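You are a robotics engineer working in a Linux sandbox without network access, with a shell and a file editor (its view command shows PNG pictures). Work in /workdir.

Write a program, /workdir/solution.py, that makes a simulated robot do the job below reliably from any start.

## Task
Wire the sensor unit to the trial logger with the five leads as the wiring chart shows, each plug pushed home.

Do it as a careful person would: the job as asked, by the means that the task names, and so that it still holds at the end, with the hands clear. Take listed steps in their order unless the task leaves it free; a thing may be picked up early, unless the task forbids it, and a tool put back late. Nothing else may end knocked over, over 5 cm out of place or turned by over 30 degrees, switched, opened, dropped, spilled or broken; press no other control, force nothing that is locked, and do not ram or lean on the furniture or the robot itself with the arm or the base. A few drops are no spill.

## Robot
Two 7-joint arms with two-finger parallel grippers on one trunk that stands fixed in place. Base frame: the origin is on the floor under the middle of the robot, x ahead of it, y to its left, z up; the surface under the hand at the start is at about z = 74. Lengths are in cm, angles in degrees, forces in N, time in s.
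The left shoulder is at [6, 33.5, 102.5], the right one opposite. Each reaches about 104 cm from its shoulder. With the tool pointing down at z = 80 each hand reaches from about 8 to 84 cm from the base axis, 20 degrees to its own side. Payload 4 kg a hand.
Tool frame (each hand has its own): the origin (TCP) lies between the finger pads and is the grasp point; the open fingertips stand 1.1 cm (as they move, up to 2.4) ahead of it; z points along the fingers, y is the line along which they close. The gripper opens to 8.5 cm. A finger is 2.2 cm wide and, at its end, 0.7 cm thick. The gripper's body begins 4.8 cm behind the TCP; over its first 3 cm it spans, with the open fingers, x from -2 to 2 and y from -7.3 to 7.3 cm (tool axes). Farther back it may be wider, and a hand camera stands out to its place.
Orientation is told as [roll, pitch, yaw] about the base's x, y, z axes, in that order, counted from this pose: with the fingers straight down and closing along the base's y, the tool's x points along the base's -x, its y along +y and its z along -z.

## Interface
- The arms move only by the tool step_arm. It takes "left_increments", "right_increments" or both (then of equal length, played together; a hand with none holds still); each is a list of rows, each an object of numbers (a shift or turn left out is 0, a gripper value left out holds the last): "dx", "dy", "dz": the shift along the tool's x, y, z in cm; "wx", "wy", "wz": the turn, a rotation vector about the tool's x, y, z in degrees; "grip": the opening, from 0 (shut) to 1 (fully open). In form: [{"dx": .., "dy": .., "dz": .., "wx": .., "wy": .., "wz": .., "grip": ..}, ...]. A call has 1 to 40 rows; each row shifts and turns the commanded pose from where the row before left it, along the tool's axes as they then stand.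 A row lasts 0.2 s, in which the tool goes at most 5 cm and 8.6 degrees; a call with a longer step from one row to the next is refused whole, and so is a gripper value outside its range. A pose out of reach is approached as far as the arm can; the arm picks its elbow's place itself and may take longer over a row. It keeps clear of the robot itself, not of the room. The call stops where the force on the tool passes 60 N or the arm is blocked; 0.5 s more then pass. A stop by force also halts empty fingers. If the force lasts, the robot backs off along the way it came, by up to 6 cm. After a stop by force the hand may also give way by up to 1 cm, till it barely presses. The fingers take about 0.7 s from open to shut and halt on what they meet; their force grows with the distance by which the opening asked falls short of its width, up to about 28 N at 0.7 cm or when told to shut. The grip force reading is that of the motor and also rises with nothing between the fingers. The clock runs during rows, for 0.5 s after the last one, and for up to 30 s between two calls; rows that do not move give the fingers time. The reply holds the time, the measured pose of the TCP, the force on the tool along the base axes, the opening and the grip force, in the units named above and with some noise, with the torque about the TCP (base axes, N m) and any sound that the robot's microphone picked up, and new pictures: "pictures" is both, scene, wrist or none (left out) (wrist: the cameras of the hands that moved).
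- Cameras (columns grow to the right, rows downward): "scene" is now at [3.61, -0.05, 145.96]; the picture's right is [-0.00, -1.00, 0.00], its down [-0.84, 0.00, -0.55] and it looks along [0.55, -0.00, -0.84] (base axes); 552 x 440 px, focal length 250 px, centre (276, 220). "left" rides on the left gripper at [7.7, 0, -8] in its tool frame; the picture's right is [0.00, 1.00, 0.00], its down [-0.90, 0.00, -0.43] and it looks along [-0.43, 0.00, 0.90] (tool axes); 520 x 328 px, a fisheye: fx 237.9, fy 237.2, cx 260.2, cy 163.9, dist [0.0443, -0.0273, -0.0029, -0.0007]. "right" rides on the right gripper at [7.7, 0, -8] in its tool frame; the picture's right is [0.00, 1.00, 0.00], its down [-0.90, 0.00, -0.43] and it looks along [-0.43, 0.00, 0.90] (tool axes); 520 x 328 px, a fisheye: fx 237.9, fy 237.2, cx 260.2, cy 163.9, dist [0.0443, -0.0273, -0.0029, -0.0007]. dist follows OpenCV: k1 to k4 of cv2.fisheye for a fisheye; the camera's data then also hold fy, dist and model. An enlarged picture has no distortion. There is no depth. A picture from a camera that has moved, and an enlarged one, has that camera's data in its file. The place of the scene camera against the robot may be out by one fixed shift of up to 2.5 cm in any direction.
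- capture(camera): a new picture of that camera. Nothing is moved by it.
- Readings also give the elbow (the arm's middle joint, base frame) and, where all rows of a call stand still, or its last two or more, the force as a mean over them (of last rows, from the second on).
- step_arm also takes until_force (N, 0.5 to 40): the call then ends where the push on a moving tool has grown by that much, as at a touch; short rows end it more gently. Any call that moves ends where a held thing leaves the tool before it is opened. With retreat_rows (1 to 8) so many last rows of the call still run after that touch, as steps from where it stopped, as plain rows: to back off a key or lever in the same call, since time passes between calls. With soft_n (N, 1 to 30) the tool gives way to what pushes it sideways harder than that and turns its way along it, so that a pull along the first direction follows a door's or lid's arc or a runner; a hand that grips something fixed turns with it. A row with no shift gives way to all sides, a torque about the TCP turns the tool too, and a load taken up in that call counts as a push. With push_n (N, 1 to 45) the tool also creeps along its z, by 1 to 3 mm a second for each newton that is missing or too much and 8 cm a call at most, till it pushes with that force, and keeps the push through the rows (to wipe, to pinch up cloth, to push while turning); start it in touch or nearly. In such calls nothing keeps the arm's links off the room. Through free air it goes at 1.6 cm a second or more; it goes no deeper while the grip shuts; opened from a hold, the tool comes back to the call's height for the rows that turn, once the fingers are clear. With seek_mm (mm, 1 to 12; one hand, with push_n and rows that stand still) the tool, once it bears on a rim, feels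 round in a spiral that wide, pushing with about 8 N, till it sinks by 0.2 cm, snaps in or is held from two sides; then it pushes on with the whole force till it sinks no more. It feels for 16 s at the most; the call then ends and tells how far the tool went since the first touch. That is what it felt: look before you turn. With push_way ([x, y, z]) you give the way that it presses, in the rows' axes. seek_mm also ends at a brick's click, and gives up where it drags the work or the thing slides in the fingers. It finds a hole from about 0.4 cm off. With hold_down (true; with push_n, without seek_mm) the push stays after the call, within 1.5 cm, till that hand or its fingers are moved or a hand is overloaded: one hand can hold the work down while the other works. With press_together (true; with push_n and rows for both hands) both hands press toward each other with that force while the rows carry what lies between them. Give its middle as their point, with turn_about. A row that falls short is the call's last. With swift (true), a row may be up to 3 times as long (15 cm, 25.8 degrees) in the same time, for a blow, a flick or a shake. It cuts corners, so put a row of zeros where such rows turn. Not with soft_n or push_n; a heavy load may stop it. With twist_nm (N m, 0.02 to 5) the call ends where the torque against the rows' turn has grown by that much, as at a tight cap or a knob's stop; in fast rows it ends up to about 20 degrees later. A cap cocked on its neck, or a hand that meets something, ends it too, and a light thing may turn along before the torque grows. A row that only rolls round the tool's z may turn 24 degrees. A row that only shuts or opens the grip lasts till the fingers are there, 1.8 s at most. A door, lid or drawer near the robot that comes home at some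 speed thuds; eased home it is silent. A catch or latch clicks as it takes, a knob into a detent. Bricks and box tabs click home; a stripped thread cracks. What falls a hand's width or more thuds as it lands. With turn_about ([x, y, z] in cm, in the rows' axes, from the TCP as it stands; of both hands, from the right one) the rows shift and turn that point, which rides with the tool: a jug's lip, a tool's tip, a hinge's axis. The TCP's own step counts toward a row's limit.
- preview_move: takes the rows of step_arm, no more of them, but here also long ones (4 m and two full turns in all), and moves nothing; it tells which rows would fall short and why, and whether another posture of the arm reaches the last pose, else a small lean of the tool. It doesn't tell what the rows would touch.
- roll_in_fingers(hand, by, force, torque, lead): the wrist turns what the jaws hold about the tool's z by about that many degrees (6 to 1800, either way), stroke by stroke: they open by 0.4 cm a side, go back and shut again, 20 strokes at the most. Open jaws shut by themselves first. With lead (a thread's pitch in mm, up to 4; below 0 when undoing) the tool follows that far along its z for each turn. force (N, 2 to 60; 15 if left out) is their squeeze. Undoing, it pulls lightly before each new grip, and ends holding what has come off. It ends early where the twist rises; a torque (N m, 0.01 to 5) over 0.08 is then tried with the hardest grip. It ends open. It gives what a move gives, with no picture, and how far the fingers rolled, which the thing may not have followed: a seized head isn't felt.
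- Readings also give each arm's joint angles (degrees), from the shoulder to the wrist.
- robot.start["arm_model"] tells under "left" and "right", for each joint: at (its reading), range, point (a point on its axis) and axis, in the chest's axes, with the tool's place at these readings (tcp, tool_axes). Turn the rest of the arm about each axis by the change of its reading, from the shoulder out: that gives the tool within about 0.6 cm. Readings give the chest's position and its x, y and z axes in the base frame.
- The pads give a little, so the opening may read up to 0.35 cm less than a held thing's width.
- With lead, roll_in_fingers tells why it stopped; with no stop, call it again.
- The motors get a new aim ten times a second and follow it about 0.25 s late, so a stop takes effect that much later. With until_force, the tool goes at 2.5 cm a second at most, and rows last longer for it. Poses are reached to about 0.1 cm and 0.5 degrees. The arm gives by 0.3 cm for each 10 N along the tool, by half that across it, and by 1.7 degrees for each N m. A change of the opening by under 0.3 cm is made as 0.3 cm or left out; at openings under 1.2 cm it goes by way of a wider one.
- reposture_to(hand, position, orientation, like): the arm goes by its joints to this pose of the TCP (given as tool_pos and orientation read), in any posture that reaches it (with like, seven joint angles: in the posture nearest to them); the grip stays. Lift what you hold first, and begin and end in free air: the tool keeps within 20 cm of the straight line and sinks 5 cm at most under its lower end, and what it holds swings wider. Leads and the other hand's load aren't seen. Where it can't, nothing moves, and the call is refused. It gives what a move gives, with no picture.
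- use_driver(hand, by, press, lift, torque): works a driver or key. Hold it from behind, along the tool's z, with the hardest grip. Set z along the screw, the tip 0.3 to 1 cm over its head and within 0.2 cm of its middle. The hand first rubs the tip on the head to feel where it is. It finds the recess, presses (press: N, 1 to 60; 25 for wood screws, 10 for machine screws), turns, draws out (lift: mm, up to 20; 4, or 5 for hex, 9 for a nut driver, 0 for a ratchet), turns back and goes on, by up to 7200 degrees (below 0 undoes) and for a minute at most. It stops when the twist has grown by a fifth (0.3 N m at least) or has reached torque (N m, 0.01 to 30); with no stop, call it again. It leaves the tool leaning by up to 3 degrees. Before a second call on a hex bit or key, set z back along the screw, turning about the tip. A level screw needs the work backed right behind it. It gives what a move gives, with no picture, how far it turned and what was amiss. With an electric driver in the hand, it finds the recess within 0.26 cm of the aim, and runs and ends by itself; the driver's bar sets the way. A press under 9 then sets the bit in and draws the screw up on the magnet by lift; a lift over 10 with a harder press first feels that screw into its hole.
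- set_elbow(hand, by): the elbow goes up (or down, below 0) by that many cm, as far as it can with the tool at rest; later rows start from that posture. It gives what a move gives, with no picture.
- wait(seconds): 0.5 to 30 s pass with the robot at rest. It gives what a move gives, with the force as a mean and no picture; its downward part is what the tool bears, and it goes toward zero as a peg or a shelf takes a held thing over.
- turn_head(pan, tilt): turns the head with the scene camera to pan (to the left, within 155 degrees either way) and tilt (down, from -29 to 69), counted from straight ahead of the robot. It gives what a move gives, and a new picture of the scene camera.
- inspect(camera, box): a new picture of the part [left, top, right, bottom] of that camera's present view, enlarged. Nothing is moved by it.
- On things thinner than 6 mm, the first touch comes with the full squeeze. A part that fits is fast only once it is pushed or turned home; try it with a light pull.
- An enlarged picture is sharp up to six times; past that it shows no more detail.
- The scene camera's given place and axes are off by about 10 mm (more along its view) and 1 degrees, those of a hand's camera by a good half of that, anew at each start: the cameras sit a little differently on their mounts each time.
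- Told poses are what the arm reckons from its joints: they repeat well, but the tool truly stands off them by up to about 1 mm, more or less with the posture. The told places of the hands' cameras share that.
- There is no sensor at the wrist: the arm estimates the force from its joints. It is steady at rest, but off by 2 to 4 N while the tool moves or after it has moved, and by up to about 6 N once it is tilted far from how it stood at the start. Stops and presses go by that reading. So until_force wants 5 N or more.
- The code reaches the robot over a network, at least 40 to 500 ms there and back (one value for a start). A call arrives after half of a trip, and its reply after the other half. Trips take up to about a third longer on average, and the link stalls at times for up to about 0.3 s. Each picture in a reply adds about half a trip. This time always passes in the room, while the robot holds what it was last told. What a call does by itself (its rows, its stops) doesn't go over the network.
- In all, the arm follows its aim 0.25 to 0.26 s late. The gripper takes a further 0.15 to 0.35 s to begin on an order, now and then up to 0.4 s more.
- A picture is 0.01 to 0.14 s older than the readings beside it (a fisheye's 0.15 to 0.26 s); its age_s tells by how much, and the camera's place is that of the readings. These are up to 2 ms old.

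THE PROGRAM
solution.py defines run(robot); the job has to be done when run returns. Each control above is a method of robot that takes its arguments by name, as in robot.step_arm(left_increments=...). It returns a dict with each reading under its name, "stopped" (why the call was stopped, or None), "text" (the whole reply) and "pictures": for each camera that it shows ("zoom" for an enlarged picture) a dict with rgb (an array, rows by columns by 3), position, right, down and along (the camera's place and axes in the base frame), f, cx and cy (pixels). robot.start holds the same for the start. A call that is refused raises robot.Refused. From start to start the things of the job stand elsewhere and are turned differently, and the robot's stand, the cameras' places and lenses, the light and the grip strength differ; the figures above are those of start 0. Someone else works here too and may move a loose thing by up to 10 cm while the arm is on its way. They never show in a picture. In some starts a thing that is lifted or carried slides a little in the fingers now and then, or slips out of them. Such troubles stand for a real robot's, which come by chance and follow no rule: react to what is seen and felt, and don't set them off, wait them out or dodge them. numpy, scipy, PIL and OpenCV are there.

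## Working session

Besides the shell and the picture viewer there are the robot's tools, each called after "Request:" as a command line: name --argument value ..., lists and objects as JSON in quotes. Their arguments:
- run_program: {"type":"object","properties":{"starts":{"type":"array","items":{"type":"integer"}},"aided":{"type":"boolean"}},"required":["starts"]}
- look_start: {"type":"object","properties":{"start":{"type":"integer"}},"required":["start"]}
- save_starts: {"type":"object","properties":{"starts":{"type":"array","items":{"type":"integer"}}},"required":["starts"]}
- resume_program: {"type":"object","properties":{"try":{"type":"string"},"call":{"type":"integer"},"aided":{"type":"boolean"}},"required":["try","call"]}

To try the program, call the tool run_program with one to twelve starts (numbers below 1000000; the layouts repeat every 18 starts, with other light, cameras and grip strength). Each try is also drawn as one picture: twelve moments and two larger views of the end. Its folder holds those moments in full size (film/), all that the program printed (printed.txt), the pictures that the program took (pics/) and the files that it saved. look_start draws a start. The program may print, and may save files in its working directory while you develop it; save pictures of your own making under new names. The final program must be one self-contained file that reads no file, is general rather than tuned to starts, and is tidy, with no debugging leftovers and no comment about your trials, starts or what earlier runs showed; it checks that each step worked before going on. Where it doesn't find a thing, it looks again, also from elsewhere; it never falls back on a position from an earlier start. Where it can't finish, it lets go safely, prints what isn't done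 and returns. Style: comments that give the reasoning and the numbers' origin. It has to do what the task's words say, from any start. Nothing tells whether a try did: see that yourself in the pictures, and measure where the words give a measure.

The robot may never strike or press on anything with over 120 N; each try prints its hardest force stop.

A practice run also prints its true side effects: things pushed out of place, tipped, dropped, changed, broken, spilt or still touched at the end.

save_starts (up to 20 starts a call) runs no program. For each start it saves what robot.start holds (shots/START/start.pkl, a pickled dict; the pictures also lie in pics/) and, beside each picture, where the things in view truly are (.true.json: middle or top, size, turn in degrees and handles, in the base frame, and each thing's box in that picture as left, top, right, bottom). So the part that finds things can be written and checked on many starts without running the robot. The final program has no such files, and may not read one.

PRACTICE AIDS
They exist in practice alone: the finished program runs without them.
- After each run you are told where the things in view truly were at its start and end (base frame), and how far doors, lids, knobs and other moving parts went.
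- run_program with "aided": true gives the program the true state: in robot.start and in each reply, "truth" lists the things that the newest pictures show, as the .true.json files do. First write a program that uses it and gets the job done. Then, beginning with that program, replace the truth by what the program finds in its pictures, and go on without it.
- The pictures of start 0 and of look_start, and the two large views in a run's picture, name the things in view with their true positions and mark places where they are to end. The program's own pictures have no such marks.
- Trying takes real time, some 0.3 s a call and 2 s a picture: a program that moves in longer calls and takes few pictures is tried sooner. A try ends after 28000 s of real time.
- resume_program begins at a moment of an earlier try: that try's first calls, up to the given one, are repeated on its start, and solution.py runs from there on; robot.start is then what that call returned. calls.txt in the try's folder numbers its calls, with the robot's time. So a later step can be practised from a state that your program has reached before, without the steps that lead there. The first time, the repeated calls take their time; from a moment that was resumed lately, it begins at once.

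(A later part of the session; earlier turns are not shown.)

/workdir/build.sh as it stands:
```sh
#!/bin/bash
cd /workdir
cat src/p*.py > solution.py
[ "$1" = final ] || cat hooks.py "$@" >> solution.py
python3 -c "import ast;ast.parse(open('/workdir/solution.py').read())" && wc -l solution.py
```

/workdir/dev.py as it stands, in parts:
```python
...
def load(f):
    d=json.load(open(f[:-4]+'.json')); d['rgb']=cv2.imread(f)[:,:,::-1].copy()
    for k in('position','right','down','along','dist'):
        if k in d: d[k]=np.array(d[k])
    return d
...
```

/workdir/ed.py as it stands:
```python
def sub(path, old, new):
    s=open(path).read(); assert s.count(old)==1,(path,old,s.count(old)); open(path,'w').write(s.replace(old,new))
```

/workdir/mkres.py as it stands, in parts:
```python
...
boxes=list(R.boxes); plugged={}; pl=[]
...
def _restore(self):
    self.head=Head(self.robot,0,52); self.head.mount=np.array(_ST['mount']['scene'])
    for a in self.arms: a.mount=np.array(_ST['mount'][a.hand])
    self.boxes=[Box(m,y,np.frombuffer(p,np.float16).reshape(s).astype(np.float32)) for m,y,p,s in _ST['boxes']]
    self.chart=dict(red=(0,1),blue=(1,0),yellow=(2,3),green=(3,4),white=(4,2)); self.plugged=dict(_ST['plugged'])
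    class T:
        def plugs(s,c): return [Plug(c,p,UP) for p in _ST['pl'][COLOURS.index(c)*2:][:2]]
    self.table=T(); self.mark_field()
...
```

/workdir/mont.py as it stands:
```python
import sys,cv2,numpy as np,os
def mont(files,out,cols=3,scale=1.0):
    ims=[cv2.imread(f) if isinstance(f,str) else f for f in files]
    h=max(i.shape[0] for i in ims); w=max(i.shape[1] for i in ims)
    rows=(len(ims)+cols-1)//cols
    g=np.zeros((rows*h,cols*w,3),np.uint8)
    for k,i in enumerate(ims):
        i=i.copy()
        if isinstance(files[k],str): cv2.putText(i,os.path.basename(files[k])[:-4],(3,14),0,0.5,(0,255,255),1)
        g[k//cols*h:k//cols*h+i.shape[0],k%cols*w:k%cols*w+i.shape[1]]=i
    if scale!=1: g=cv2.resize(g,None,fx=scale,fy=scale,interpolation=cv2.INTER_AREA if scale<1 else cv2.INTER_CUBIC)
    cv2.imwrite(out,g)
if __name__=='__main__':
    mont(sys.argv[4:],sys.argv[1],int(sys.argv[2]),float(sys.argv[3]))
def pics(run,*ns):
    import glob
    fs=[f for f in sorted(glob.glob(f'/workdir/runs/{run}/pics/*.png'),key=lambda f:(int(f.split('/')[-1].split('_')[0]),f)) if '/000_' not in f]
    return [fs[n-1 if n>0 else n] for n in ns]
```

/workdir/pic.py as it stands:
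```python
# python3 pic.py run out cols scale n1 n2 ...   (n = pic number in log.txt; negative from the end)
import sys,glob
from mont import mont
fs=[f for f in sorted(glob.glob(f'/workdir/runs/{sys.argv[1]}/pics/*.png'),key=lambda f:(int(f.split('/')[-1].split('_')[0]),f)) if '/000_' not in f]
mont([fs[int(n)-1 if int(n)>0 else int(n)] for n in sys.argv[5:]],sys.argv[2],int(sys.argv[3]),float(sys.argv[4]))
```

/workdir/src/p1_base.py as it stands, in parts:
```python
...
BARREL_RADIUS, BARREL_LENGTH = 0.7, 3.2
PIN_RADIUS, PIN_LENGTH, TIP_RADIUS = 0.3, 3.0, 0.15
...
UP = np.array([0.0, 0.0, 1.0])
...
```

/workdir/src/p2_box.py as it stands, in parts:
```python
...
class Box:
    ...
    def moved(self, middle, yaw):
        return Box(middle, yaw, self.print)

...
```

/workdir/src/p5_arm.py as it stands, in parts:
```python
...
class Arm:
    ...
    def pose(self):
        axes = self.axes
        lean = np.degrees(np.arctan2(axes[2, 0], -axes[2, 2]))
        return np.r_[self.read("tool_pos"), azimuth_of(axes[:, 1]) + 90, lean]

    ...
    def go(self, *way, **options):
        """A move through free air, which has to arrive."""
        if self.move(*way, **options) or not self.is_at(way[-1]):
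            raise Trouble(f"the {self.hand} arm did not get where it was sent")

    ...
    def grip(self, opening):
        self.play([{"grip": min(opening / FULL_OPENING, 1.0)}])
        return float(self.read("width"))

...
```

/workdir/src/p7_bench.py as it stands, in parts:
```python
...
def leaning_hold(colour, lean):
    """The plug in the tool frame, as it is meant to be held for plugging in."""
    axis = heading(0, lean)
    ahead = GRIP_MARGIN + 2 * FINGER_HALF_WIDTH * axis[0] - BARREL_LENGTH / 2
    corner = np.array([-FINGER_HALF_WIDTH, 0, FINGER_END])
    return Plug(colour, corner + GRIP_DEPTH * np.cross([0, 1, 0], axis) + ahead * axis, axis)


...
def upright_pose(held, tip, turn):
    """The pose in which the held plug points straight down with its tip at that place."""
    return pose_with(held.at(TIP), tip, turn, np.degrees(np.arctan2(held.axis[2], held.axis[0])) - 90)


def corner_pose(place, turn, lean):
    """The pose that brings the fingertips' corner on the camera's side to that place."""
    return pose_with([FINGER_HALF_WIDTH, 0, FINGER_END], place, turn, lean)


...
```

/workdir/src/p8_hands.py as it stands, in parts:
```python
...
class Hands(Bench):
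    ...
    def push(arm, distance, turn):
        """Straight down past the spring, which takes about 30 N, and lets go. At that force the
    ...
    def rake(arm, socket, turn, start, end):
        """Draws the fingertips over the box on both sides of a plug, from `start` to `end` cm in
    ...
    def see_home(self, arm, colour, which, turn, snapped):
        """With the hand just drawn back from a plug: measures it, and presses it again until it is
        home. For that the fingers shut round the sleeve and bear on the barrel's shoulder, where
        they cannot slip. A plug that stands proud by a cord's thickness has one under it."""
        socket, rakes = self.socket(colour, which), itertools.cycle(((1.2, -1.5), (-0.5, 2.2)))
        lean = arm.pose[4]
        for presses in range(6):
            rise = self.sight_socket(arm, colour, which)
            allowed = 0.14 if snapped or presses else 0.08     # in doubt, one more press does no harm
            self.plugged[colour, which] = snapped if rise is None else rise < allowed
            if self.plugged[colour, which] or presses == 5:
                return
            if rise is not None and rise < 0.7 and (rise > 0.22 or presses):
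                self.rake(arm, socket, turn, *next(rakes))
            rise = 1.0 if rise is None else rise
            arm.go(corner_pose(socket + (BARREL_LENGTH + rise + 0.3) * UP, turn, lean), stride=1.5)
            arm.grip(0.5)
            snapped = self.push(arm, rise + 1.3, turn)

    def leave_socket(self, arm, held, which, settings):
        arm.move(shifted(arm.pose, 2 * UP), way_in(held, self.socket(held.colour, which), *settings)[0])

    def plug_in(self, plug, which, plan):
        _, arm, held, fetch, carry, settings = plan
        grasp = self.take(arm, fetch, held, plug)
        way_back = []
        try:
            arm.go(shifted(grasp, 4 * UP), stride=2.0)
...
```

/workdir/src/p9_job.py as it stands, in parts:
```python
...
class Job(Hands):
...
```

```bash
cd /workdir && python3 - <<'EOF'
from ed import sub
sub('src/p8_hands.py', '''        """With the hand just drawn back from a plug: measures it, and presses it again until it is
        home. For that the fingers shut round the sleeve and bear on the barrel's shoulder, where
        they cannot slip. A plug that stands proud by a cord's thickness has one under it."""
        socket, rakes = self.socket(colour, which), itertools.cycle(((1.2, -1.5), (-0.5, 2.2)))
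        lean = arm.pose[4]
''', '''        """With the hand just drawn back from a plug: measures it, and presses it again until it is
        home. For that the fingers shut round the sleeve and bear on the barrel's shoulder, where
        they cannot slip. A plug that is barely in would cant under that, so it is taken by its barrel.
        One that stands proud by a cord's thickness has a cord under it, behind the pin or before it."""
        socket, rakes = self.socket(colour, which), itertools.cycle(((1.2, -1.5), (-0.5, 2.2), (-1.8, 2.6)))
        lean = arm.pose[4]
''')
sub('src/p8_hands.py', '''            if rise is not None and rise < 0.7 and (rise > 0.22 or presses):
                self.rake(arm, socket, turn, *next(rakes))
            rise = 1.0 if rise is None else rise
            arm.go(corner_pose(socket + (BARREL_LENGTH + rise + 0.3) * UP, turn, lean), stride=1.5)
            arm.grip(0.5)
            snapped = self.push(arm, rise + 1.3, turn)
''', '''            rise = 1.0 if rise is None else rise
            if rise < 0.7 and (rise > 0.22 or presses):
                self.rake(arm, socket, turn, *next(rakes))
            if rise > 1.3:
                tip = socket + (rise - PIN_LENGTH) * UP
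                arm.go(upright_pose(leaning_hold(colour, lean + 90), tip, turn), stride=1.5)
                arm.grip(0)
                snapped = self.push(arm, rise, turn)
            else:
                arm.go(corner_pose(socket + (BARREL_LENGTH + rise + 0.3) * UP, turn, lean), stride=1.5)
                arm.grip(0.5)
                snapped = self.push(arm, rise + 1.3, turn)
''')
EOF
cat > x_rake.py <<'EOF'

def _work(self):
    _restore(self)
    arm = self.arms[1]
    colour, which, turn = "red", 1, -175.1
    self.boxes[1] = self.boxes[1].moved(np.array([57.8, -2.2, 78.79]), -85.0)
    self.see_home(arm, colour, which, turn, False)
Job.work=_work
EOF
python3 mkres.py 042_start131407 530 x_rake.py; sed -n '/^def measure_rise/,/^def /p' src/p3_plug.py
```

```text
2083 solution.py
def measure_rise(picture, colour, socket):
    """How far the plug in a socket stands above home, or None if none is seen there. Seen at a
    slant, a plug that is farther off looks higher. So it is measured against the near side of its
    own ring, which cancels errors in the box's and the camera's places. The lettering behind an
    empty socket can pass for two thirds of a plug's outline."""
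    toward = unit((picture.position - socket) * [1, 1, 0])
    across = np.cross(UP, toward)
    middle, seen = fit_ring(picture, socket, azimuth_of(toward) + np.arange(-110, 111, 10))
    home = (middle if seen > 0.6 else socket) + BARREL_LENGTH / 2 * UP
    plug, seen = fit_plug([picture], Plug(colour, home + 0.5 * UP, -UP), [UP, 0.02 * toward, 0.12 * across],
                          [2 * toward, across], pivot=BARREL_LENGTH / 2, with_pin=False)
    return plug.middle[2] - home[2] if seen > 0.72 else None


# Each lead's colour beside that of the table top, which cancels light and colour cast: with
# l = log(colour / table), the values are l(red) - l(green), l(blue) - l(green) and the largest l.
TINTS = {"red": (0.85, 0.08, 0.0), "blue": (-0.45, 0.72, 0.25), "yellow": (0.09, -0.94, 0.17),
         "green": (-0.73, -0.30, -0.1), "white": (-0.08, 0.16, 0.55)}


def colour_maps(rgb, table):
```

Request:
resume_program --try "045_start131407" --call 557

```text
start 131407: the program ran to its end; ended at 1197 s after 25 calls; force stops 0; side effects: none; picture: runs/050_start131407/film.png
truly, at the start (base frame, cm): red lead middle [36.2, 3.3, 74.3]; red plug middle [35.2, 28.2, 74.7], turned -178.0 degrees; red plug middle [37.2, -21.6, 74.7], turned 3.0 degrees; blue lead middle [48.5, 14.7, 74.3]; blue plug middle [48.5, 39.6, 74.8], turned 15.0 degrees; blue plug middle [48.1, -10.2, 74.7], turned 179.0 degrees; yellow lead middle [25.7, 12.3, 74.3]; yellow plug middle [24.8, 37.1, 74.7], turned -178.0 degrees; yellow plug middle [26.7, -12.6, 74.7], turned 3.0 degrees; green lead middle [45.7, 1.6, 74.3]; green plug middle [41.9, 26.2, 74.7], turned -172.0 degrees; green plug middle [49.6, -23.0, 74.7], turned 9.0 degrees; white lead middle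 [31.6, 4.1, 74.3]; white plug middle [30.3, 28.9, 74.7], turned -177.0 degrees; white plug middle [33.0, -20.8, 74.7], turned 4.0 degrees; trial logger middle [57.7, -2.9, 76.4], turned -85.0 degrees
truly, at the end (base frame, cm): red lead middle [55.9, 17.4, 83.7]; red plug middle [53.5, 30.1, 79.4], turned 68.0 degrees; red plug middle [57.5, 1.7, 79.4], turned 179.0 degrees; blue lead middle [56.5, 11.6, 84.9]; blue plug middle [54.1, 26.1, 79.4], turned 52.0 degrees; blue plug middle [57.1, 5.7, 79.4], turned 32.0 degrees; yellow lead middle [62.5, 9.3, 86.4]; yellow plug middle [54.6, 22.2, 79.4], turned 18.0 degrees; yellow plug middle [58.1, -6.2, 79.4], turned 158.0 degrees; green lead middle [57.3, 2.9, 83.4]; green plug middle [55.1, 18.2, 79.8], turned -3.0 degrees; green plug middle [58.4, -10.2, 79.4], turned -170.0 degrees; white lead middle [62.1, 10.2, 86.2]; white plug middle [55.6, 14.2, 79.4], turned 17.0 degrees; white plug middle [57.8, -2.2, 79.4], turned -172.0 degrees; trial logger middle [57.8, -2.2, 76.4], turned -85.0 degrees
```

```bash
cd /workdir && cat runs/050_start131407/log.txt | cut -c1-150
```

```text
   #1 turn_head  pic1
>> see_home [right red 1 -175.10 False]
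   #3 inspect right pic2
  = fit_plug [<red [57.54, 1.77, 82.33] az-147.0 el-88.3> 0.95]
  = measure_rise 1.94
   #4 step t1171.5 r [55.69,1.56,84.21] o-39.9,4.8 F[0.6,-1.2,-0.7] w2.17/0.0 q[17,53,-50,105,-78,-60,-119] 
   #5 step t1172.9 r [55.67,1.54,84.22] o-39.9,5.3 F[0.2,-1.5,-0.7] w1.37/26.5 q[16,53,-50,106,-78,-60,-119] 
>> push [right 1.94 -175.10]
   #6 step t1174.1 r [55.67,1.6,81.87] o-41.9,4.9 F[1.2,-3.5,18.6] w1.37/26.4 q[18,56,-48,107,-72,-61,-125] 
   #7 step t1175.3 r [55.69,1.6,81.9] o-41.0,4.8 F[0.3,-2.9,8.7] w1.37/27.3 q[18,56,-48,107,-73,-61,-124] 
   #8 step t1176.1 r [55.7,1.6,81.9] o-40.9,4.8 F[1.7,-1.7,4.5] w1.37/27.1 q[18,56,-48,106,-73,-61,-124] 
   #9 step t1178.6 r [55.7,1.59,81.99] o-40.9,4.8 F[0.0,-0.8,-1.7] w2.17/0.1 q[18,56,-48,107,-73,-60,-124] 
   #10 step t1180.1 r [52.22,1.31,85.21] o-39.9,5.2 F[-0.4,-0.3,-1.5] w2.17/0.1 q[18,50,-51,110,-79,-62,-123] 
  = push False
   #12 inspect right pic3
  = fit_plug [<red [57.52, 1.69, 80.69] az-179.0 el-87.9> 1.00]
  = measure_rise 0.30
>> rake [right [57.45,1.78,78.79] -175.10 1.20 -1.50]
   #13 step t1182.4 r [55.64,1.58,85.24] o-39.9,4.8 F[-1.6,-0.7,-2.7] w2.17/0.1 q[16,52,-51,105,-79,-60,-118] 
   #14 step t1184.6 r [55.54,1.67,81.65] o-40.1,4.8 F[-0.6,-2.6,2.8] w2.2/0.8 q[18,56,-48,106,-74,-60,-123] 
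   #15 step t1186.4 r [57.81,2.18,81.44] o-40.1,5.1 F[-6.7,-0.2,5.1] w2.32/1.7 q[17,57,-48,103,-74,-58,-119] 
   #16 step t1187.8 r [57.97,1.94,84.46] o-39.4,5.8 F[-3.8,0.5,-10.2] w2.17/0.1 q[16,54,-49,101,-80,-58,-113] 
   #17 step t1188.7 r [57.05,1.73,85.38] o-40.3,4.7 F[-2.0,0.3,-7.6] w2.2/0.2 q[16,52,-50,103,-79,-59,-116] 
   #18 step t1189.9 r [57.06,1.8,85.52] o-40.2,4.9 F[-1.8,2.0,-6.7] w0.65/2.0 q[16,52,-50,103,-80,-59,-115] 
>> push [right 1.60 -175.10]
   #19 step t1191.6 r [57.47,1.71,83.97] o-42.6,4.0 F[6.3,0.8,21.7] w0.65/5.1 q[17,54,-48,105,-74,-60,-122] heard: snap
   #20 step t1192.4 r [57.49,1.71,83.98] o-41.8,4.3 F[5.6,1.7,8.4] w0.65/5.6 q[17,54,-49,104,-75,-60,-120] 
   #21 step t1193.2 r [57.49,1.72,83.99] o-41.4,4.6 F[5.2,2.1,4.1] w0.65/5.2 q[17,54,-49,104,-76,-60,-119] 
   #22 step t1194.9 r [57.48,1.7,84.0] o-41.6,4.5 F[-0.8,-0.2,-1.5] w2.2/0.2 q[17,54,-48,104,-76,-60,-119] 
   #23 step t1196.3 r [53.58,1.46,87.08] o-40.4,5.0 F[-0.3,-0.6,-1.9] w2.2/0.0 q[18,49,-51,108,-82,-60,-119] 
  = push True
   #25 inspect right pic4
  = fit_plug [<red [57.58, 1.68, 80.36] az172.5 el-87.4> 0.85]
  = measure_rise -0.03
real 80.67696166038513 cpu 1.102860871
```

```bash
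cd /workdir && ./build.sh final && awk 'length > 120 {print FILENAME": "FNR}' solution.py; python3 -m pyflakes solution.py 2>&1 | head; grep -n -i -E "open\(|pickle|truth|debug|TODO|earlier run|start [0-9]" solution.py; rm -rf keep/src_051; cp -r src keep/src_051; cp solution.py keep/final_051.py; python3 -c "
for s in (240013,251204,262395,273586,284777,295968,307159,318350,329541,340732,351923,363114): print(s, s%18, end='; ')"; ls runs | grep -E "start(240013|251204|262395|273586|284777|295968|307159|318350|329541|340732|351923|363114)$"
```

```text
1970 solution.py
python3.13: No module named pyflakes
240013 1; 251204 14; 262395 9; 273586 4; 284777 17; 295968 12; 307159 7; 318350 2; 329541 15; 340732 10; 351923 5; 363114 0; 
```

Request:
run_program --starts '[240013,251204,262395,273586,284777,295968,307159,318350,329541,340732,351923,363114]'

```text
start 240013: the program ran to its end; ended at 891 s after 455 calls; force stops 0; side effects: none; picture: runs/051_start240013/film.png
truly, at the start (base frame, cm): red lead middle [36.3, -16.6, 74.3]; red plug middle [36.3, 8.3, 74.7], turned 179.0 degrees; red plug middle [36.3, -41.5, 74.7], turned 0.0 degrees; blue lead middle [46.5, -7.6, 74.3]; blue plug middle [45.8, 16.2, 74.7], turned 17.0 degrees; blue plug middle [47.3, -31.1, 74.7], turned -157.0 degrees; yellow lead middle [26.7, -13.4, 74.3]; yellow plug middle [28.0, 11.4, 74.7], turned 177.0 degrees; yellow plug middle [25.5, -38.3, 74.7], turned -2.0 degrees; green lead middle [45.2, 1.2, 74.4]; green plug middle [42.0, 25.9, 74.7], turned -173.0 degrees; green plug middle [48.5, -23.4, 74.7], turned 8.0 degrees; white lead middle [33.3, -5.8, 74.3]; white plug middle [32.7, 18.9, 74.7], turned 3.0 degrees; white plug middle [27.4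, -29.5, 74.8], turned 136.0 degrees; sensor unit middle [56.0, 8.2, 76.4], turned -97.0 degrees
truly, at the end (base frame, cm): red lead middle [57.1, 1.6, 83.4]; red plug middle [57.0, 16.2, 79.4], turned -50.0 degrees; red plug middle [57.4, -13.2, 79.4], turned -179.0 degrees; blue lead middle [57.8, -0.4, 83.4]; blue plug middle [56.5, 12.2, 79.4], turned -73.0 degrees; blue plug middle [57.5, -9.2, 79.4], turned 170.0 degrees; yellow lead middle [60.9, -4.7, 88.2]; yellow plug middle [56.0, 8.2, 79.4], turned 46.0 degrees; yellow plug middle [57.0, -21.2, 79.4], turned -174.0 degrees; green lead middle [60.2, -10.3, 89.5]; green plug middle [55.5, 4.3, 79.4], turned -8.0 degrees; green plug middle [56.9, -25.2, 79.4], turned 167.0 degrees; white lead middle [62.9, -9.5, 88.6]; white plug middle [55.0, 0.3, 79.4], turned 3.0 degrees; white plug middle [57.2, -17.2, 79.4], turned 135.0 degrees

start 251204: the program ran to its end; ended at 947 s after 463 calls; force stops 0; side effects: none; picture: runs/051_start251204/film.png
truly, at the start (base frame, cm): red lead middle [46.2, 4.7, 74.3]; red plug middle [46.0, 29.6, 74.7], turned -180.0 degrees; red plug middle [46.5, -20.2, 74.7], turned 1.0 degrees; blue lead middle [57.3, 4.9, 74.3]; blue plug middle [57.9, 29.8, 74.7], turned 178.0 degrees; blue plug middle [56.9, -20.0, 74.7], turned -1.0 degrees; yellow lead middle [41.0, -9.4, 74.3]; yellow plug middle [39.1, 15.5, 74.7], turned -176.0 degrees; yellow plug middle [43.1, -34.2, 74.7], turned 6.0 degrees; green lead middle [54.5, -4.1, 74.3]; green plug middle [53.4, 20.7, 74.7], turned -178.0 degrees; green plug middle [55.7, -29.0, 74.7], turned 3.0 degrees; white lead middle [42.7, 1.2, 74.3]; white plug middle [42.6, 26.0, 74.7],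 turned 179.0 degrees; white plug middle [43.5, -23.7, 74.7], turned 4.0 degrees; trial logger middle [66.3, -13.1, 76.4], turned -99.0 degrees
truly, at the end (base frame, cm): red lead middle [72.5, 6.5, 87.1]; red plug middle [67.5, 20.1, 79.4], turned 56.0 degrees; red plug middle [66.9, -9.1, 79.4], turned 166.0 degrees; blue lead middle [73.8, 3.0, 87.1]; blue plug middle [68.2, 16.2, 79.4], turned 4.0 degrees; blue plug middle [67.6, -5.2, 79.4], turned 139.0 degrees; yellow lead middle [73.4, -3.1, 85.5]; yellow plug middle [68.9, 12.2, 79.4], turned 0.0 degrees; yellow plug middle [65.6, -17.0, 79.4], turned 179.0 degrees; green lead middle [72.7, -7.7, 86.3]; green plug middle [69.6, 8.3, 79.4], turned 5.0 degrees; green plug middle [65.0, -21.0, 79.4], turned 129.0 degrees; white lead middle [74.8, -6.1, 84.3]; white plug middle [70.3, 4.4, 79.4], turned 7.0 degrees; white plug middle [66.3, -13.1, 79.4], turned 111.0 degrees

start 262395: the program ran to its end; ended at 905 s after 450 calls; force stops 0; side effects: none; picture: runs/051_start262395/film.png
truly, at the start (base frame, cm): red lead middle [45.7, -0.6, 74.3]; red plug middle [38.9, 22.9, 74.7], turned 22.0 degrees; red plug middle [46.2, -25.3, 74.7], turned 176.0 degrees; blue lead middle [50.6, 10.9, 74.3]; blue plug middle [51.9, 35.7, 74.7], turned 177.0 degrees; blue plug middle [49.4, -14.0, 74.7], turned -2.0 degrees; yellow lead middle [32.4, 19.6, 74.4]; yellow plug middle [40.2, 42.8, 74.7], turned -16.0 degrees; yellow plug middle [31.2, -3.9, 74.7], turned -166.0 degrees; green lead middle [44.0, 11.4, 74.4]; green plug middle [45.0, 36.1, 74.7], turned 2.0 degrees; green plug middle [43.3, -13.2, 74.7], turned 179.0 degrees; white lead middle [35.1, 14.5, 74.3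]; white plug middle [34.7, 39.2, 74.7], turned -10.0 degrees; white plug middle [35.7, -10.4, 74.7], turned 180.0 degrees; trial logger middle [59.6, -4.3, 76.4], turned -100.0 degrees
truly, at the end (base frame, cm): red lead middle [61.4, 14.9, 84.5]; red plug middle [60.8, 29.3, 79.4], turned -21.0 degrees; red plug middle [60.3, -0.4, 79.4], turned 174.0 degrees; blue lead middle [62.5, 15.5, 86.3]; blue plug middle [60.7, 25.3, 79.4], turned 49.0 degrees; blue plug middle [60.9, 3.6, 79.4], turned 165.0 degrees; yellow lead middle [64.2, 5.4, 88.6]; yellow plug middle [60.6, 21.3, 79.4], turned 26.0 degrees; yellow plug middle [58.9, -8.2, 79.4], turned 108.0 degrees; green lead middle [63.4, 2.1, 89.3]; green plug middle [60.5, 17.3, 79.4], turned 8.0 degrees; green plug middle [58.2, -12.2, 79.4], turned 147.0 degrees; white lead middle [67.2, 2.6, 85.5]; white plug middle [60.4, 13.3, 79.4], turned 0.0 degrees; white plug middle [59.6, -4.3, 79.4], turned 146.0 degrees

start 273586: the program ran to its end; ended at 781 s after 440 calls; force stops 0; side effects: none; picture: runs/051_start273586/film.png
truly, at the start (base frame, cm): red lead middle [47.8, -1.4, 74.4]; red plug middle [52.8, 22.9, 74.7], turned 168.0 degrees; red plug middle [44.2, -25.9, 74.7], turned -8.0 degrees; blue lead middle [59.3, 12.9, 74.3]; blue plug middle [59.3, 37.8, 74.7], turned 179.0 degrees; blue plug middle [59.3, -12.0, 74.7], turned 0.0 degrees; yellow lead middle [40.7, 7.2, 74.3]; yellow plug middle [41.5, 32.1, 74.7], turned 178.0 degrees; yellow plug middle [39.9, -17.7, 74.7], turned -1.0 degrees; green lead middle [53.3, 9.2, 74.3]; green plug middle [55.6, 33.8, 74.7], turned -6.0 degrees; green plug middle [49.8, -15.3, 74.7], turned 175.0 degrees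; white lead middle [50.1, 1.6, 74.4]; white plug middle [45.7, 26.1, 74.7], turned -173.0 degrees; white plug middle [56.1, -22.5, 74.7], turned 19.0 degrees; sensor unit middle [69.9, 22.3, 76.4], turned -85.0 degrees
truly, at the end (base frame, cm): red lead middle [74.9, 15.7, 87.8]; red plug middle [69.2, 30.2, 79.4], turned -46.0 degrees; red plug middle [70.0, 1.4, 79.4], turned 173.0 degrees; blue lead middle [70.8, 19.5, 85.3]; blue plug middle [69.5, 26.2, 79.4], turned 50.0 degrees; blue plug middle [70.2, 5.4, 79.4], turned 171.0 degrees; yellow lead middle [74.8, 9.5, 86.9]; yellow plug middle [69.9, 22.3, 79.4], turned 33.0 degrees; yellow plug middle [69.7, -6.6, 79.4], turned -172.0 degrees; green lead middle [74.6, 2.7, 87.6]; green plug middle [70.2, 18.3, 79.4], turned 9.0 degrees; green plug middle [69.6, -10.6, 79.4], turned 132.0 degrees; white lead middle [77.3, 8.0, 87.8]; white plug middle [70.6, 14.3, 79.4], turned 16.0 degrees; white plug middle [69.9, -2.6, 79.4], turned -171.0 degrees

start 284777: the program ran to its end; ended at 1091 s after 506 calls; force stops 0; side effects: none; picture: runs/051_start284777/film.png
truly, at the start (base frame, cm): red lead middle [46.3, -2.2, 74.3]; red plug middle [47.0, 22.7, 74.7], turned 178.0 degrees; red plug middle [45.6, -27.0, 74.7], turned -1.0 degrees; blue lead middle [55.3, -5.4, 74.3]; blue plug middle [54.3, 19.5, 74.7], turned -178.0 degrees; blue plug middle [56.4, -30.3, 74.7], turned 3.0 degrees; yellow lead middle [35.2, -6.3, 74.3]; yellow plug middle [35.2, 18.6, 74.7], turned 180.0 degrees; yellow plug middle [35.3, -31.2, 74.7], turned 1.0 degrees; green lead middle [48.7, -11.6, 74.3]; green plug middle [48.2, 13.3, 74.7], turned -179.0 degrees; green plug middle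 [49.3, -36.5, 74.7], turned 2.0 degrees; white lead middle [40.2, -8.1, 74.3]; white plug middle [40.8, 16.8, 74.7], turned 178.0 degrees; white plug middle [39.6, -33.0, 74.7], turned -1.0 degrees; sensor unit middle [63.0, 7.7, 76.4], turned -89.0 degrees
truly, at the end (base frame, cm): red lead middle [65.3, -0.9, 85.1]; red plug middle [62.8, 15.7, 79.4], turned -3.0 degrees; red plug middle [65.0, -13.5, 79.4], turned 153.0 degrees; blue lead middle [63.7, 2.5, 84.8]; blue plug middle [62.9, 11.7, 79.4], turned 49.0 degrees; blue plug middle [65.0, -9.5, 79.4], turned 175.0 degrees; yellow lead middle [69.4, -6.9, 83.2]; yellow plug middle [63.0, 7.7, 79.4], turned -8.0 degrees; yellow plug middle [65.0, -21.5, 79.4], turned -166.0 degrees; green lead middle [67.4, -9.3, 89.4]; green plug middle [63.0, 3.7, 79.4], turned 37.0 degrees; green plug middle [65.0, -25.5, 79.4], turned -177.0 degrees; white lead middle [69.1, -5.6, 89.8]; white plug middle [65.0, -17.5, 79.4], turned -176.0 degrees

start 295968: the program ran to its end; ended at 844 s after 453 calls; force stops 0; side effects: none; picture: runs/051_start295968/film.png
truly, at the start (base frame, cm): red lead middle [35.5, 10.5, 74.3]; red plug middle [37.0, 35.4, 74.7], turned 174.0 degrees; red plug middle [34.9, -14.4, 74.7], turned -1.0 degrees; blue lead middle [44.9, 18.6, 74.3]; blue plug middle [45.2, 43.5, 74.7], turned 179.0 degrees; blue plug middle [44.7, -6.3, 74.7], turned 0.0 degrees; yellow lead middle [33.3, 24.6, 74.3]; yellow plug middle [38.2, 49.0, 74.7], turned 168.0 degrees; yellow plug middle [28.5, 0.2, 74.7], turned -11.0 degrees; green lead middle [41.0, 9.6, 74.3]; green plug middle [42.5, 34.4, 74.7], turned 176.0 degrees; green plug middle [39.6, -15.3, 74.7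], turned -3.0 degrees; white lead middle [28.4, 13.6, 74.3]; white plug middle [30.3, 38.4, 74.7], turned 175.0 degrees; white plug middle [26.6, -11.2, 74.7], turned -4.0 degrees; trial logger middle [56.5, 1.7, 76.4], turned -106.0 degrees
truly, at the end (base frame, cm): red lead middle [62.5, 20.6, 87.8]; red plug middle [57.3, 34.7, 79.4], turned 10.0 degrees; red plug middle [57.6, 5.6, 79.4], turned 167.0 degrees; blue lead middle [59.0, 16.5, 85.3]; blue plug middle [56.9, 30.7, 79.4], turned -3.0 degrees; blue plug middle [58.8, 9.4, 79.4], turned 116.0 degrees; yellow lead middle [61.6, 11.1, 87.0]; yellow plug middle [56.6, 26.7, 79.4], turned -14.0 degrees; yellow plug middle [55.4, -2.1, 79.4], turned 132.0 degrees; green lead middle [58.8, 9.6, 89.5]; green plug middle [56.3, 22.7, 79.4], turned 31.0 degrees; green plug middle [54.3, -6.0, 79.4], turned 167.0 degrees; white lead middle [63.4, 8.2, 86.5]; white plug middle [56.0, 18.7, 79.4], turned 9.0 degrees; white plug middle [56.5, 1.7, 79.4], turned 109.0 degrees; sensor unit middle [56.6, 26.7, 76.4], turned -94.0 degrees

start 307159: the program ran to its end; ended at 866 s after 477 calls; force stops 0; side effects: none; picture: runs/051_start307159/film.png
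truly, at the start (base frame, cm): red lead middle [36.2, 3.3, 74.3]; red plug middle [35.2, 28.2, 74.7], turned -178.0 degrees; red plug middle [37.1, -21.6, 74.7], turned 3.0 degrees; blue lead middle [48.5, 14.7, 74.3]; blue plug middle [48.5, 39.6, 74.8], turned 15.0 degrees; blue plug middle [48.1, -10.2, 74.7], turned 179.0 degrees; yellow lead middle [25.7, 12.2, 74.3]; yellow plug middle [24.8, 37.1, 74.7], turned -178.0 degrees; yellow plug middle [26.7, -12.6, 74.7], turned 3.0 degrees; green lead middle [45.7, 1.5, 74.3]; green plug middle [41.9, 26.1, 74.7], turned -172.0 degrees; green plug middle [49.6, -23.1, 74.7], turned 9.0 degrees; white lead middle [31.6, 4.0, 74.3]; white plug middle [30.3, 28.9, 74.7], turned -177.0 degrees; white plug middle [32.9, -20.8, 74.7], turned 4.0 degrees; trial logger middle [57.7, -2.9, 76.4], turned -85.0 degrees
truly, at the end (base frame, cm): red lead middle [60.0, 17.2, 88.1]; red plug middle [53.4, 30.0, 79.4], turned 56.0 degrees; red plug middle [57.4, 1.1, 79.4], turned -180.0 degrees; blue lead middle [61.3, 14.8, 89.7]; blue plug middle [54.0, 26.1, 79.4], turned -72.0 degrees; blue plug middle [57.1, 5.0, 79.4], turned -170.0 degrees; yellow lead middle [62.0, 7.9, 87.0]; yellow plug middle [54.5, 22.1, 79.4], turned 19.0 degrees; yellow plug middle [58.1, -6.9, 79.4], turned -179.0 degrees; green lead middle [61.5, 3.4, 88.3]; green plug middle [55.0, 18.1, 79.4], turned 1.0 degrees; green plug middle [58.4, -10.9, 79.4], turned 143.0 degrees; white lead middle [63.2, 9.2, 87.4]; white plug middle [55.6, 14.2, 79.4], turned 54.0 degrees; white plug middle [57.7, -2.9, 79.4], turned 178.0 degrees; sensor unit middle [54.5, 22.1, 76.4], turned -82.0 degrees

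start 318350: the program ran to its end; ended at 954 s after 467 calls; force stops 0; side effects: none; picture: runs/051_start318350/film.png
truly, at the start (base frame, cm): red lead middle [40.8, 10.3, 74.3]; red plug middle [40.0, 35.1, 74.7], turned -179.0 degrees; red plug middle [41.6, -14.6, 74.7], turned 2.0 degrees; blue lead middle [53.5, 11.5, 74.3]; blue plug middle [55.0, 36.4, 74.7], turned 176.0 degrees; blue plug middle [52.1, -13.3, 74.7], turned -3.0 degrees; yellow lead middle [31.5, 9.5, 74.3]; yellow plug middle [30.5, 34.4, 74.7], turned -178.0 degrees; yellow plug middle [32.4, -15.4, 74.7], turned 3.0 degrees; green lead middle [48.3, -1.5, 74.3]; green plug middle [44.9, 23.2, 74.7], turned -173.0 degrees; green plug middle [51.7, -26.1, 74.7], turned 8.0 degrees; white lead middle [35.6, -4.8, 74.3]; white plug middle [34.5, 20.0, 74.7], turned -178.0 degrees; white plug middle [36.8, -29.7, 74.7], turned 3.0 degrees; trial logger middle [64.4, -6.8, 76.4], turned -81.0 degrees
truly, at the end (base frame, cm): red lead middle [67.1, 12.1, 88.2]; red plug middle [60.1, 26.2, 79.4], turned -5.0 degrees; red plug middle [63.7, -2.8, 79.4], turned 153.0 degrees; blue lead middle [67.6, 11.2, 89.2]; blue plug middle [59.9, 22.2, 79.4], turned 5.0 degrees; blue plug middle [63.1, 1.1, 79.4], turned 131.0 degrees; yellow lead middle [68.0, 4.2, 87.2]; yellow plug middle [59.8, 18.2, 79.4], turned -9.0 degrees; yellow plug middle [65.0, -10.7, 79.4], turned -142.0 degrees; green lead middle [66.3, 2.0, 88.6]; green plug middle [59.6, 14.2, 79.4], turned 34.0 degrees; green plug middle [65.6, -14.7, 79.4], turned -170.0 degrees; white lead middle [67.7, 5.9, 87.9]; white plug middle [59.4, 10.2, 79.4], turned 29.0 degrees; white plug middle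 [64.4, -6.8, 79.4], turned -173.0 degrees

start 329541: the program ran to its end; ended at 858 s after 499 calls; force stops 0; side effects: none; picture: runs/051_start329541/film.png
truly, at the start (base frame, cm): red lead middle [43.4, -16.3, 74.3]; red plug middle [42.8, 8.5, 74.7], turned -179.0 degrees; red plug middle [44.0, -41.2, 74.7], turned 2.0 degrees; blue lead middle [59.0, -14.7, 74.3]; blue plug middle [53.8, 9.7, 74.7], turned 13.0 degrees; blue plug middle [63.9, -39.1, 74.7], turned -170.0 degrees; yellow lead middle [29.9, -5.7, 74.3]; yellow plug middle [30.3, 19.2, 74.7], turned 179.0 degrees; yellow plug middle [29.5, -30.6, 74.7], turned 1.0 degrees; green lead middle [39.5, -14.8, 74.3]; green plug middle [40.7, 10.1, 74.7], turned 174.0 degrees; green plug middle [39.4, -39.7, 74.7], turned 0.0 degrees; white lead middle [37.0, 0.4, 74.3]; white plug middle [37.3, 25.2, 74.7], turned 177.0 degrees; white plug middle [30.3, -23.1, 74.8], turned 20.0 degrees; sensor unit middle [62.8, 6.9, 76.4], turned -89.0 degrees
truly, at the end (base frame, cm): red lead middle [64.8, -0.1, 89.3]; red plug middle [62.7, 14.9, 79.4], turned -43.0 degrees; red plug middle [59.2, -14.4, 79.4], turned -174.0 degrees; blue lead middle [60.2, -3.5, 82.6]; blue plug middle [62.8, 10.9, 79.4], turned 161.0 degrees; blue plug middle [59.0, -10.4, 79.4], turned -171.0 degrees; yellow lead middle [66.5, -8.9, 87.7]; yellow plug middle [62.8, 6.9, 79.4], turned 2.0 degrees; yellow plug middle [59.6, -22.4, 79.4], turned 153.0 degrees; green lead middle [65.3, -10.7, 89.1]; green plug middle [62.9, 2.9, 79.4], turned 30.0 degrees; green plug middle [59.8, -26.4, 79.4], turned -175.0 degrees; white lead middle [68.4, -12.1, 87.2]; white plug middle [63.0,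 -1.1, 79.4], turned 1.0 degrees; white plug middle [59.4, -18.4, 79.4], turned 166.0 degrees

start 340732: the program ran to its end; ended at 937 s after 460 calls; force stops 0; side effects: none; picture: runs/051_start340732/film.png
truly, at the start (base frame, cm): red lead middle [53.6, -12.0, 74.4]; red plug middle [46.9, 11.8, 74.7], turned 12.0 degrees; red plug middle [57.1, -36.6, 74.7], turned -175.0 degrees; blue lead middle [51.1, -10.1, 74.3]; blue plug middle [57.2, 13.6, 74.7], turned 169.0 degrees; blue plug middle [47.8, -33.9, 74.7], turned 8.0 degrees; yellow lead middle [36.0, -10.8, 74.3]; yellow plug middle [34.5, 14.1, 74.7], turned -177.0 degrees; yellow plug middle [37.6, -35.6, 74.7], turned 4.0 degrees; green lead middle [50.0, 2.2, 74.5]; green plug middle [54.3, 26.3, 74.7], turned -5.0 degrees; green plug middle [51.4, -21.4, 74.7], turned -148.0 degrees; white lead middle [44.2, 5.8, 74.3]; white plug middle [44.1, 30.7, 74.7], turned 180.0 degrees; white plug middle [44.3, -19.1, 74.7], turned 1.0 degrees; trial logger middle [68.2, -13.0, 76.4], turned -94.0 degrees
truly, at the end (base frame, cm): red lead middle [74.8, 5.2, 88.5]; red plug middle [71.4, 20.1, 79.4], turned -40.0 degrees; red plug middle [68.4, -9.0, 79.4], turned 167.0 degrees; blue lead middle [70.3, 2.5, 83.6]; blue plug middle [70.3, 16.3, 79.4], turned -156.0 degrees; blue plug middle [68.7, -5.0, 79.4], turned 171.0 degrees; yellow lead middle [73.7, -2.0, 88.0]; yellow plug middle [69.2, 12.4, 79.4], turned 22.0 degrees; yellow plug middle [67.9, -17.0, 79.4], turned -176.0 degrees; green lead middle [72.5, -6.8, 88.5]; green plug middle [68.1, 8.6, 79.4], turned -4.0 degrees; green plug middle [67.7, -21.0, 79.4], turned 145.0 degrees; white lead middle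 [74.6, -3.0, 87.4]; white plug middle [67.0, 4.7, 79.4], turned -19.0 degrees; white plug middle [68.2, -13.0, 79.4], turned 167.0 degrees

start 351923: the program ran to its end; ended at 883 s after 474 calls; force stops 0; side effects: none; picture: runs/051_start351923/film.png
truly, at the start (base frame, cm): red lead middle [36.1, 11.9, 74.3]; red plug middle [34.8, 36.7, 74.7], turned 4.0 degrees; red plug middle [36.1, -13.0, 74.7], turned 5.0 degrees; blue lead middle [45.0, 14.1, 74.3]; blue plug middle [44.5, 39.0, 74.7], turned -179.0 degrees; blue plug middle [45.5, -10.8, 74.7], turned 2.0 degrees; yellow lead middle [26.6, 3.1, 74.3]; yellow plug middle [27.1, 28.0, 74.7], turned 178.0 degrees; yellow plug middle [26.1, -21.8, 74.7], turned -1.0 degrees; green lead middle [48.3, 5.0, 74.3]; green plug middle [47.5, 29.9, 74.7], turned -179.0 degrees; green plug middle [49.1, -19.9, 74.7], turned 2.0 degrees; white lead middle [34.0, 0.7, 74.3]; white plug middle [34.2, 25.5, 74.7], turned 179.0 degrees; white plug middle [33.9, -24.2, 74.7], turned 0.0 degrees; sensor unit middle [56.0, 23.1, 76.4], turned -95.0 degrees
truly, at the end (base frame, cm): red lead middle [57.4, 17.8, 85.8]; red plug middle [56.7, 31.1, 79.4], turned 56.0 degrees; red plug middle [56.2, 1.2, 79.4], turned 179.0 degrees; blue lead middle [56.0, 13.3, 84.0]; blue plug middle [56.4, 27.1, 79.4], turned 2.0 degrees; blue plug middle [56.1, 5.2, 79.4], turned 122.0 degrees; yellow lead middle [60.7, 9.7, 88.3]; yellow plug middle [56.0, 23.1, 79.4], turned 38.0 degrees; yellow plug middle [56.5, -6.8, 79.4], turned -169.0 degrees; green lead middle [59.1, 5.6, 89.5]; green plug middle [55.6, 19.2, 79.4], turned 32.0 degrees; green plug middle [56.6, -10.8, 79.4], turned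 -169.0 degrees; white lead middle [62.4, 8.3, 88.5]; white plug middle [55.3, 15.2, 79.4], turned -13.0 degrees; white plug middle [56.4, -2.8, 79.4], turned 172.0 degrees; sensor unit middle [56.0, 23.1, 76.4], turned -95.0 degrees

start 363114: the program ran to its end; ended at 964 s after 507 calls; force stops 0; side effects: none; picture: runs/051_start363114/film.png
truly, at the start (base frame, cm): red lead middle [47.8, -4.7, 74.3]; red plug middle [54.2, 19.1, 74.7], turned 151.0 degrees; red plug middle [45.8, -29.5, 74.7], turned -3.0 degrees; blue lead middle [55.8, -4.4, 74.3]; blue plug middle [60.9, 19.9, 74.7], turned 169.0 degrees; blue plug middle [51.1, -28.8, 74.7], turned -11.0 degrees; yellow lead middle [46.7, 15.3, 74.3]; yellow plug middle [51.2, 39.6, 74.7], turned 169.0 degrees; yellow plug middle [42.9, -9.2, 74.7], turned -8.0 degrees; green lead middle [56.7, 8.0, 74.4]; green plug middle [55.6, 32.9, 74.7], turned -177.0 degrees; green plug middle [59.3, -16.7, 74.7], turned 8.0 degrees; white lead middle [48.0, 6.0, 74.5]; white plug middle [46.9, 30.4, 74.7], turned -175.0 degrees; white plug middle [44.1, -18.3, 74.7], turned -10.0 degrees; trial logger middle [70.8, -7.8, 76.4], turned -104.0 degrees
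truly, at the end (base frame, cm): red lead middle [72.6, 10.8, 84.0]; red plug middle [71.9, 25.1, 79.4], turned -34.0 degrees; red plug middle [71.8, -4.0, 79.4], turned 170.0 degrees; blue lead middle [74.5, 7.3, 83.6]; blue plug middle [71.8, 21.1, 79.4], turned 6.0 degrees; blue plug middle [72.8, -0.1, 79.4], turned 115.0 degrees; yellow lead middle [76.1, 1.4, 87.5]; yellow plug middle [71.6, 17.1, 79.4], turned -5.0 degrees; yellow plug middle [69.9, -11.7, 79.4], turned 140.0 degrees; green lead middle [73.7, 0.0, 89.5]; green plug middle [71.5, 13.1, 79.4], turned 40.0 degrees; green plug middle [68.9, -15.6, 79.4], turned 176.0 degrees; white lead middle [78.4, -1.1, 87.2]; white plug middle [71.4, 9.1, 79.4], turned 10.0 degrees; white plug middle [70.8, -7.9, 79.4], turned 138.0 degrees
```

```bash
cd /workdir && for d in runs/051_start*; do echo "$d: $(cat $d/printed.txt | tr '\n' '|')"; done; python3 pic.py 051_start284777 v/a.png 2 1.3 -2 -1; ls runs/051_start284777/film | tail -4
```

```text
runs/051_start240013: 
runs/051_start251204: 
runs/051_start262395: 
runs/051_start273586: 
runs/051_start284777: 
runs/051_start295968: 
runs/051_start307159: 
runs/051_start318350: 
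runs/051_start329541: 
runs/051_start340732: 
runs/051_start351923: 
runs/051_start363114: 
08_618s.png
09_853s.png
10_947s.png
11_1091s.png
```

View /workdir/v/a.png

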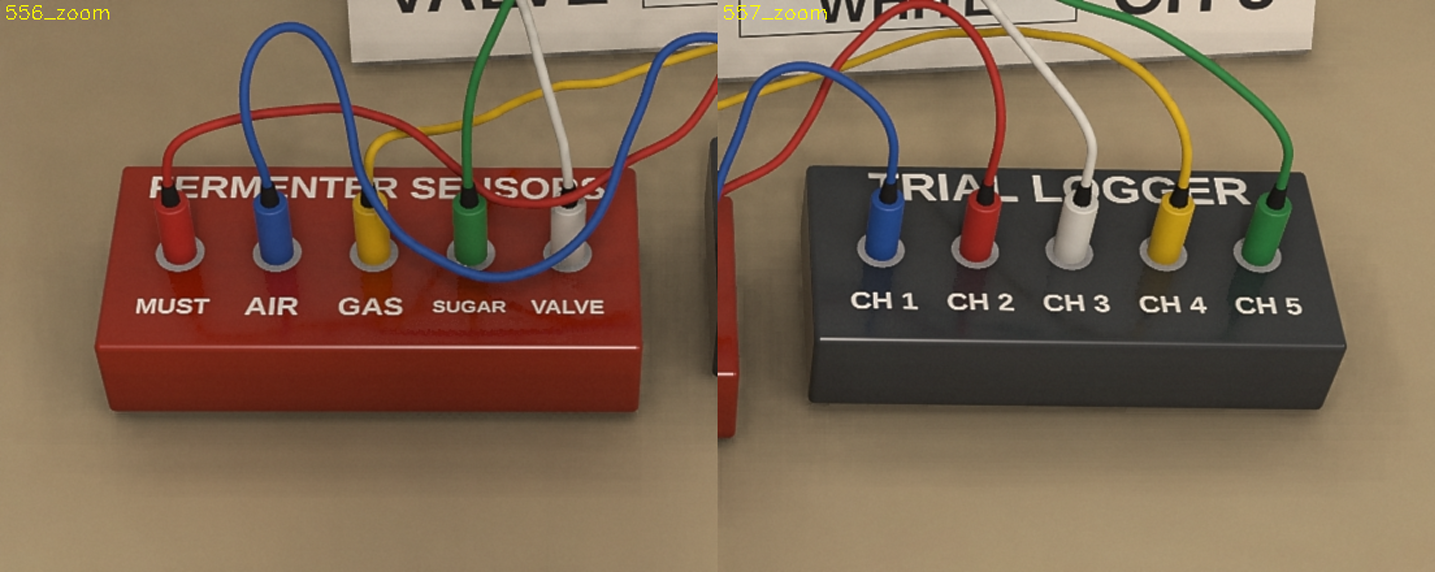

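View /workdir/runs/051_start284777/film.png

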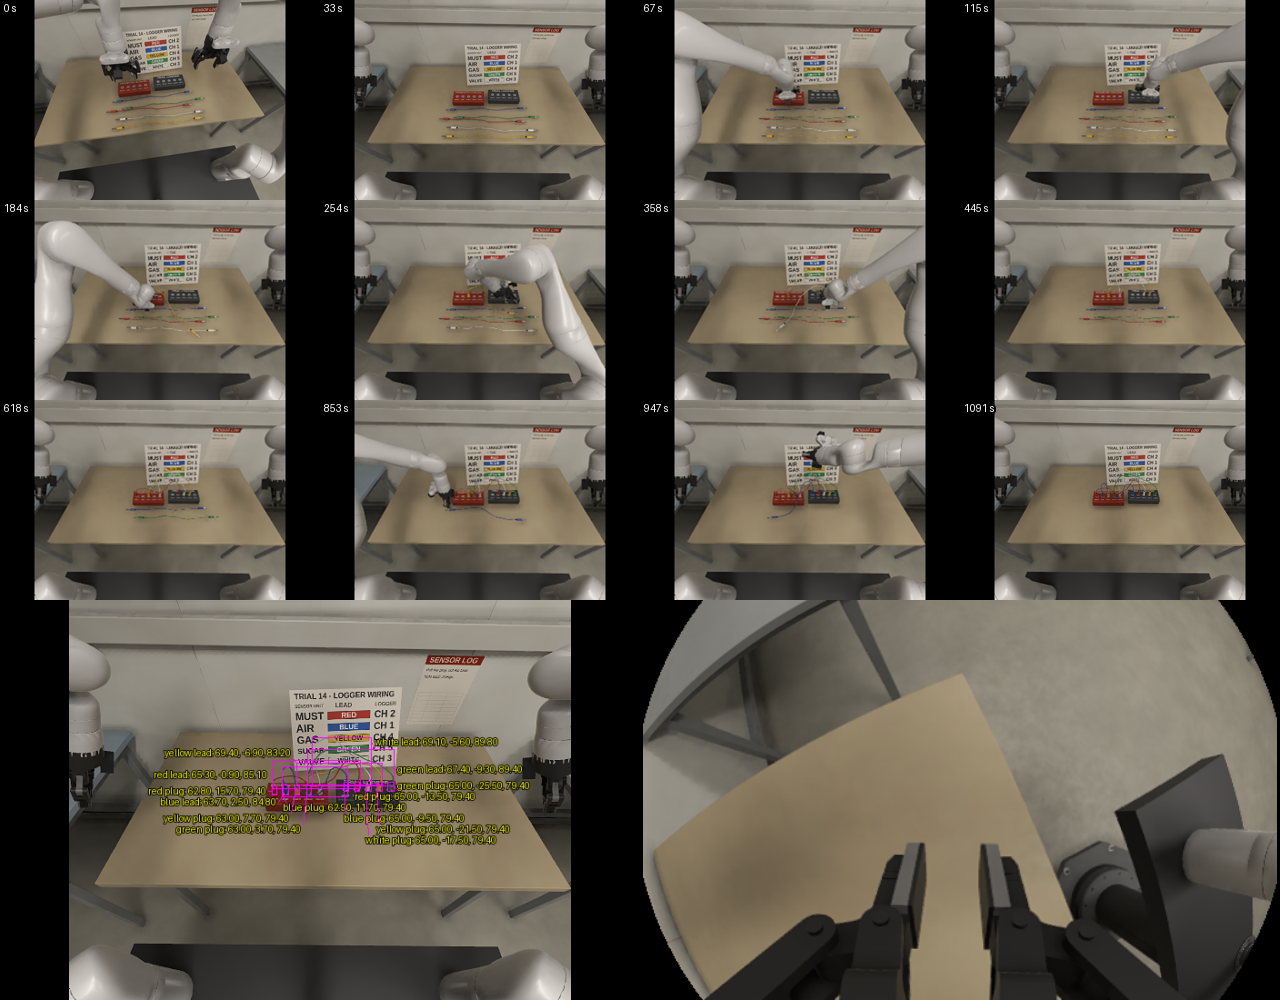

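```bash
cd /workdir && python3 - <<'EOF'
import glob,json,cv2,numpy as np
fs=sorted(glob.glob('runs/051_start284777/pics/*_zoom.json'))
out=[]
for f in fs:
    j=json.load(open(f)); p=np.array(j['position']); a=np.array(j['along'])
    if p[2]<120 and abs(p[1]+0.3)<3 and p[0]>35 and p[2]<95: out.append(f); print(f,p.round(1))
ims=[cv2.imread(f[:-4]+'png') for f in out[:4]]
cv2.imwrite('v/a.png',np.hstack([cv2.resize(i,(480,480)) for i in ims]))
for s in (374313,385524,396728,407945,419161,430380,441571,452783,464002,475219,486432,497651): print(s,s%18,end='; ')
EOF
```

```text
runs/051_start284777/pics/216_zoom.json [50.2 -0.8 88. ]
runs/051_start284777/pics/226_zoom.json [46.9 -0.8 86.6]
runs/051_start284777/pics/549_zoom.json [47.  -0.6 87.3]
374313 3; 385524 0; 396728 8; 407945 11; 419161 13; 430380 0; 441571 13; 452783 11; 464002 16; 475219 1; 486432 0; 497651 5; 
```

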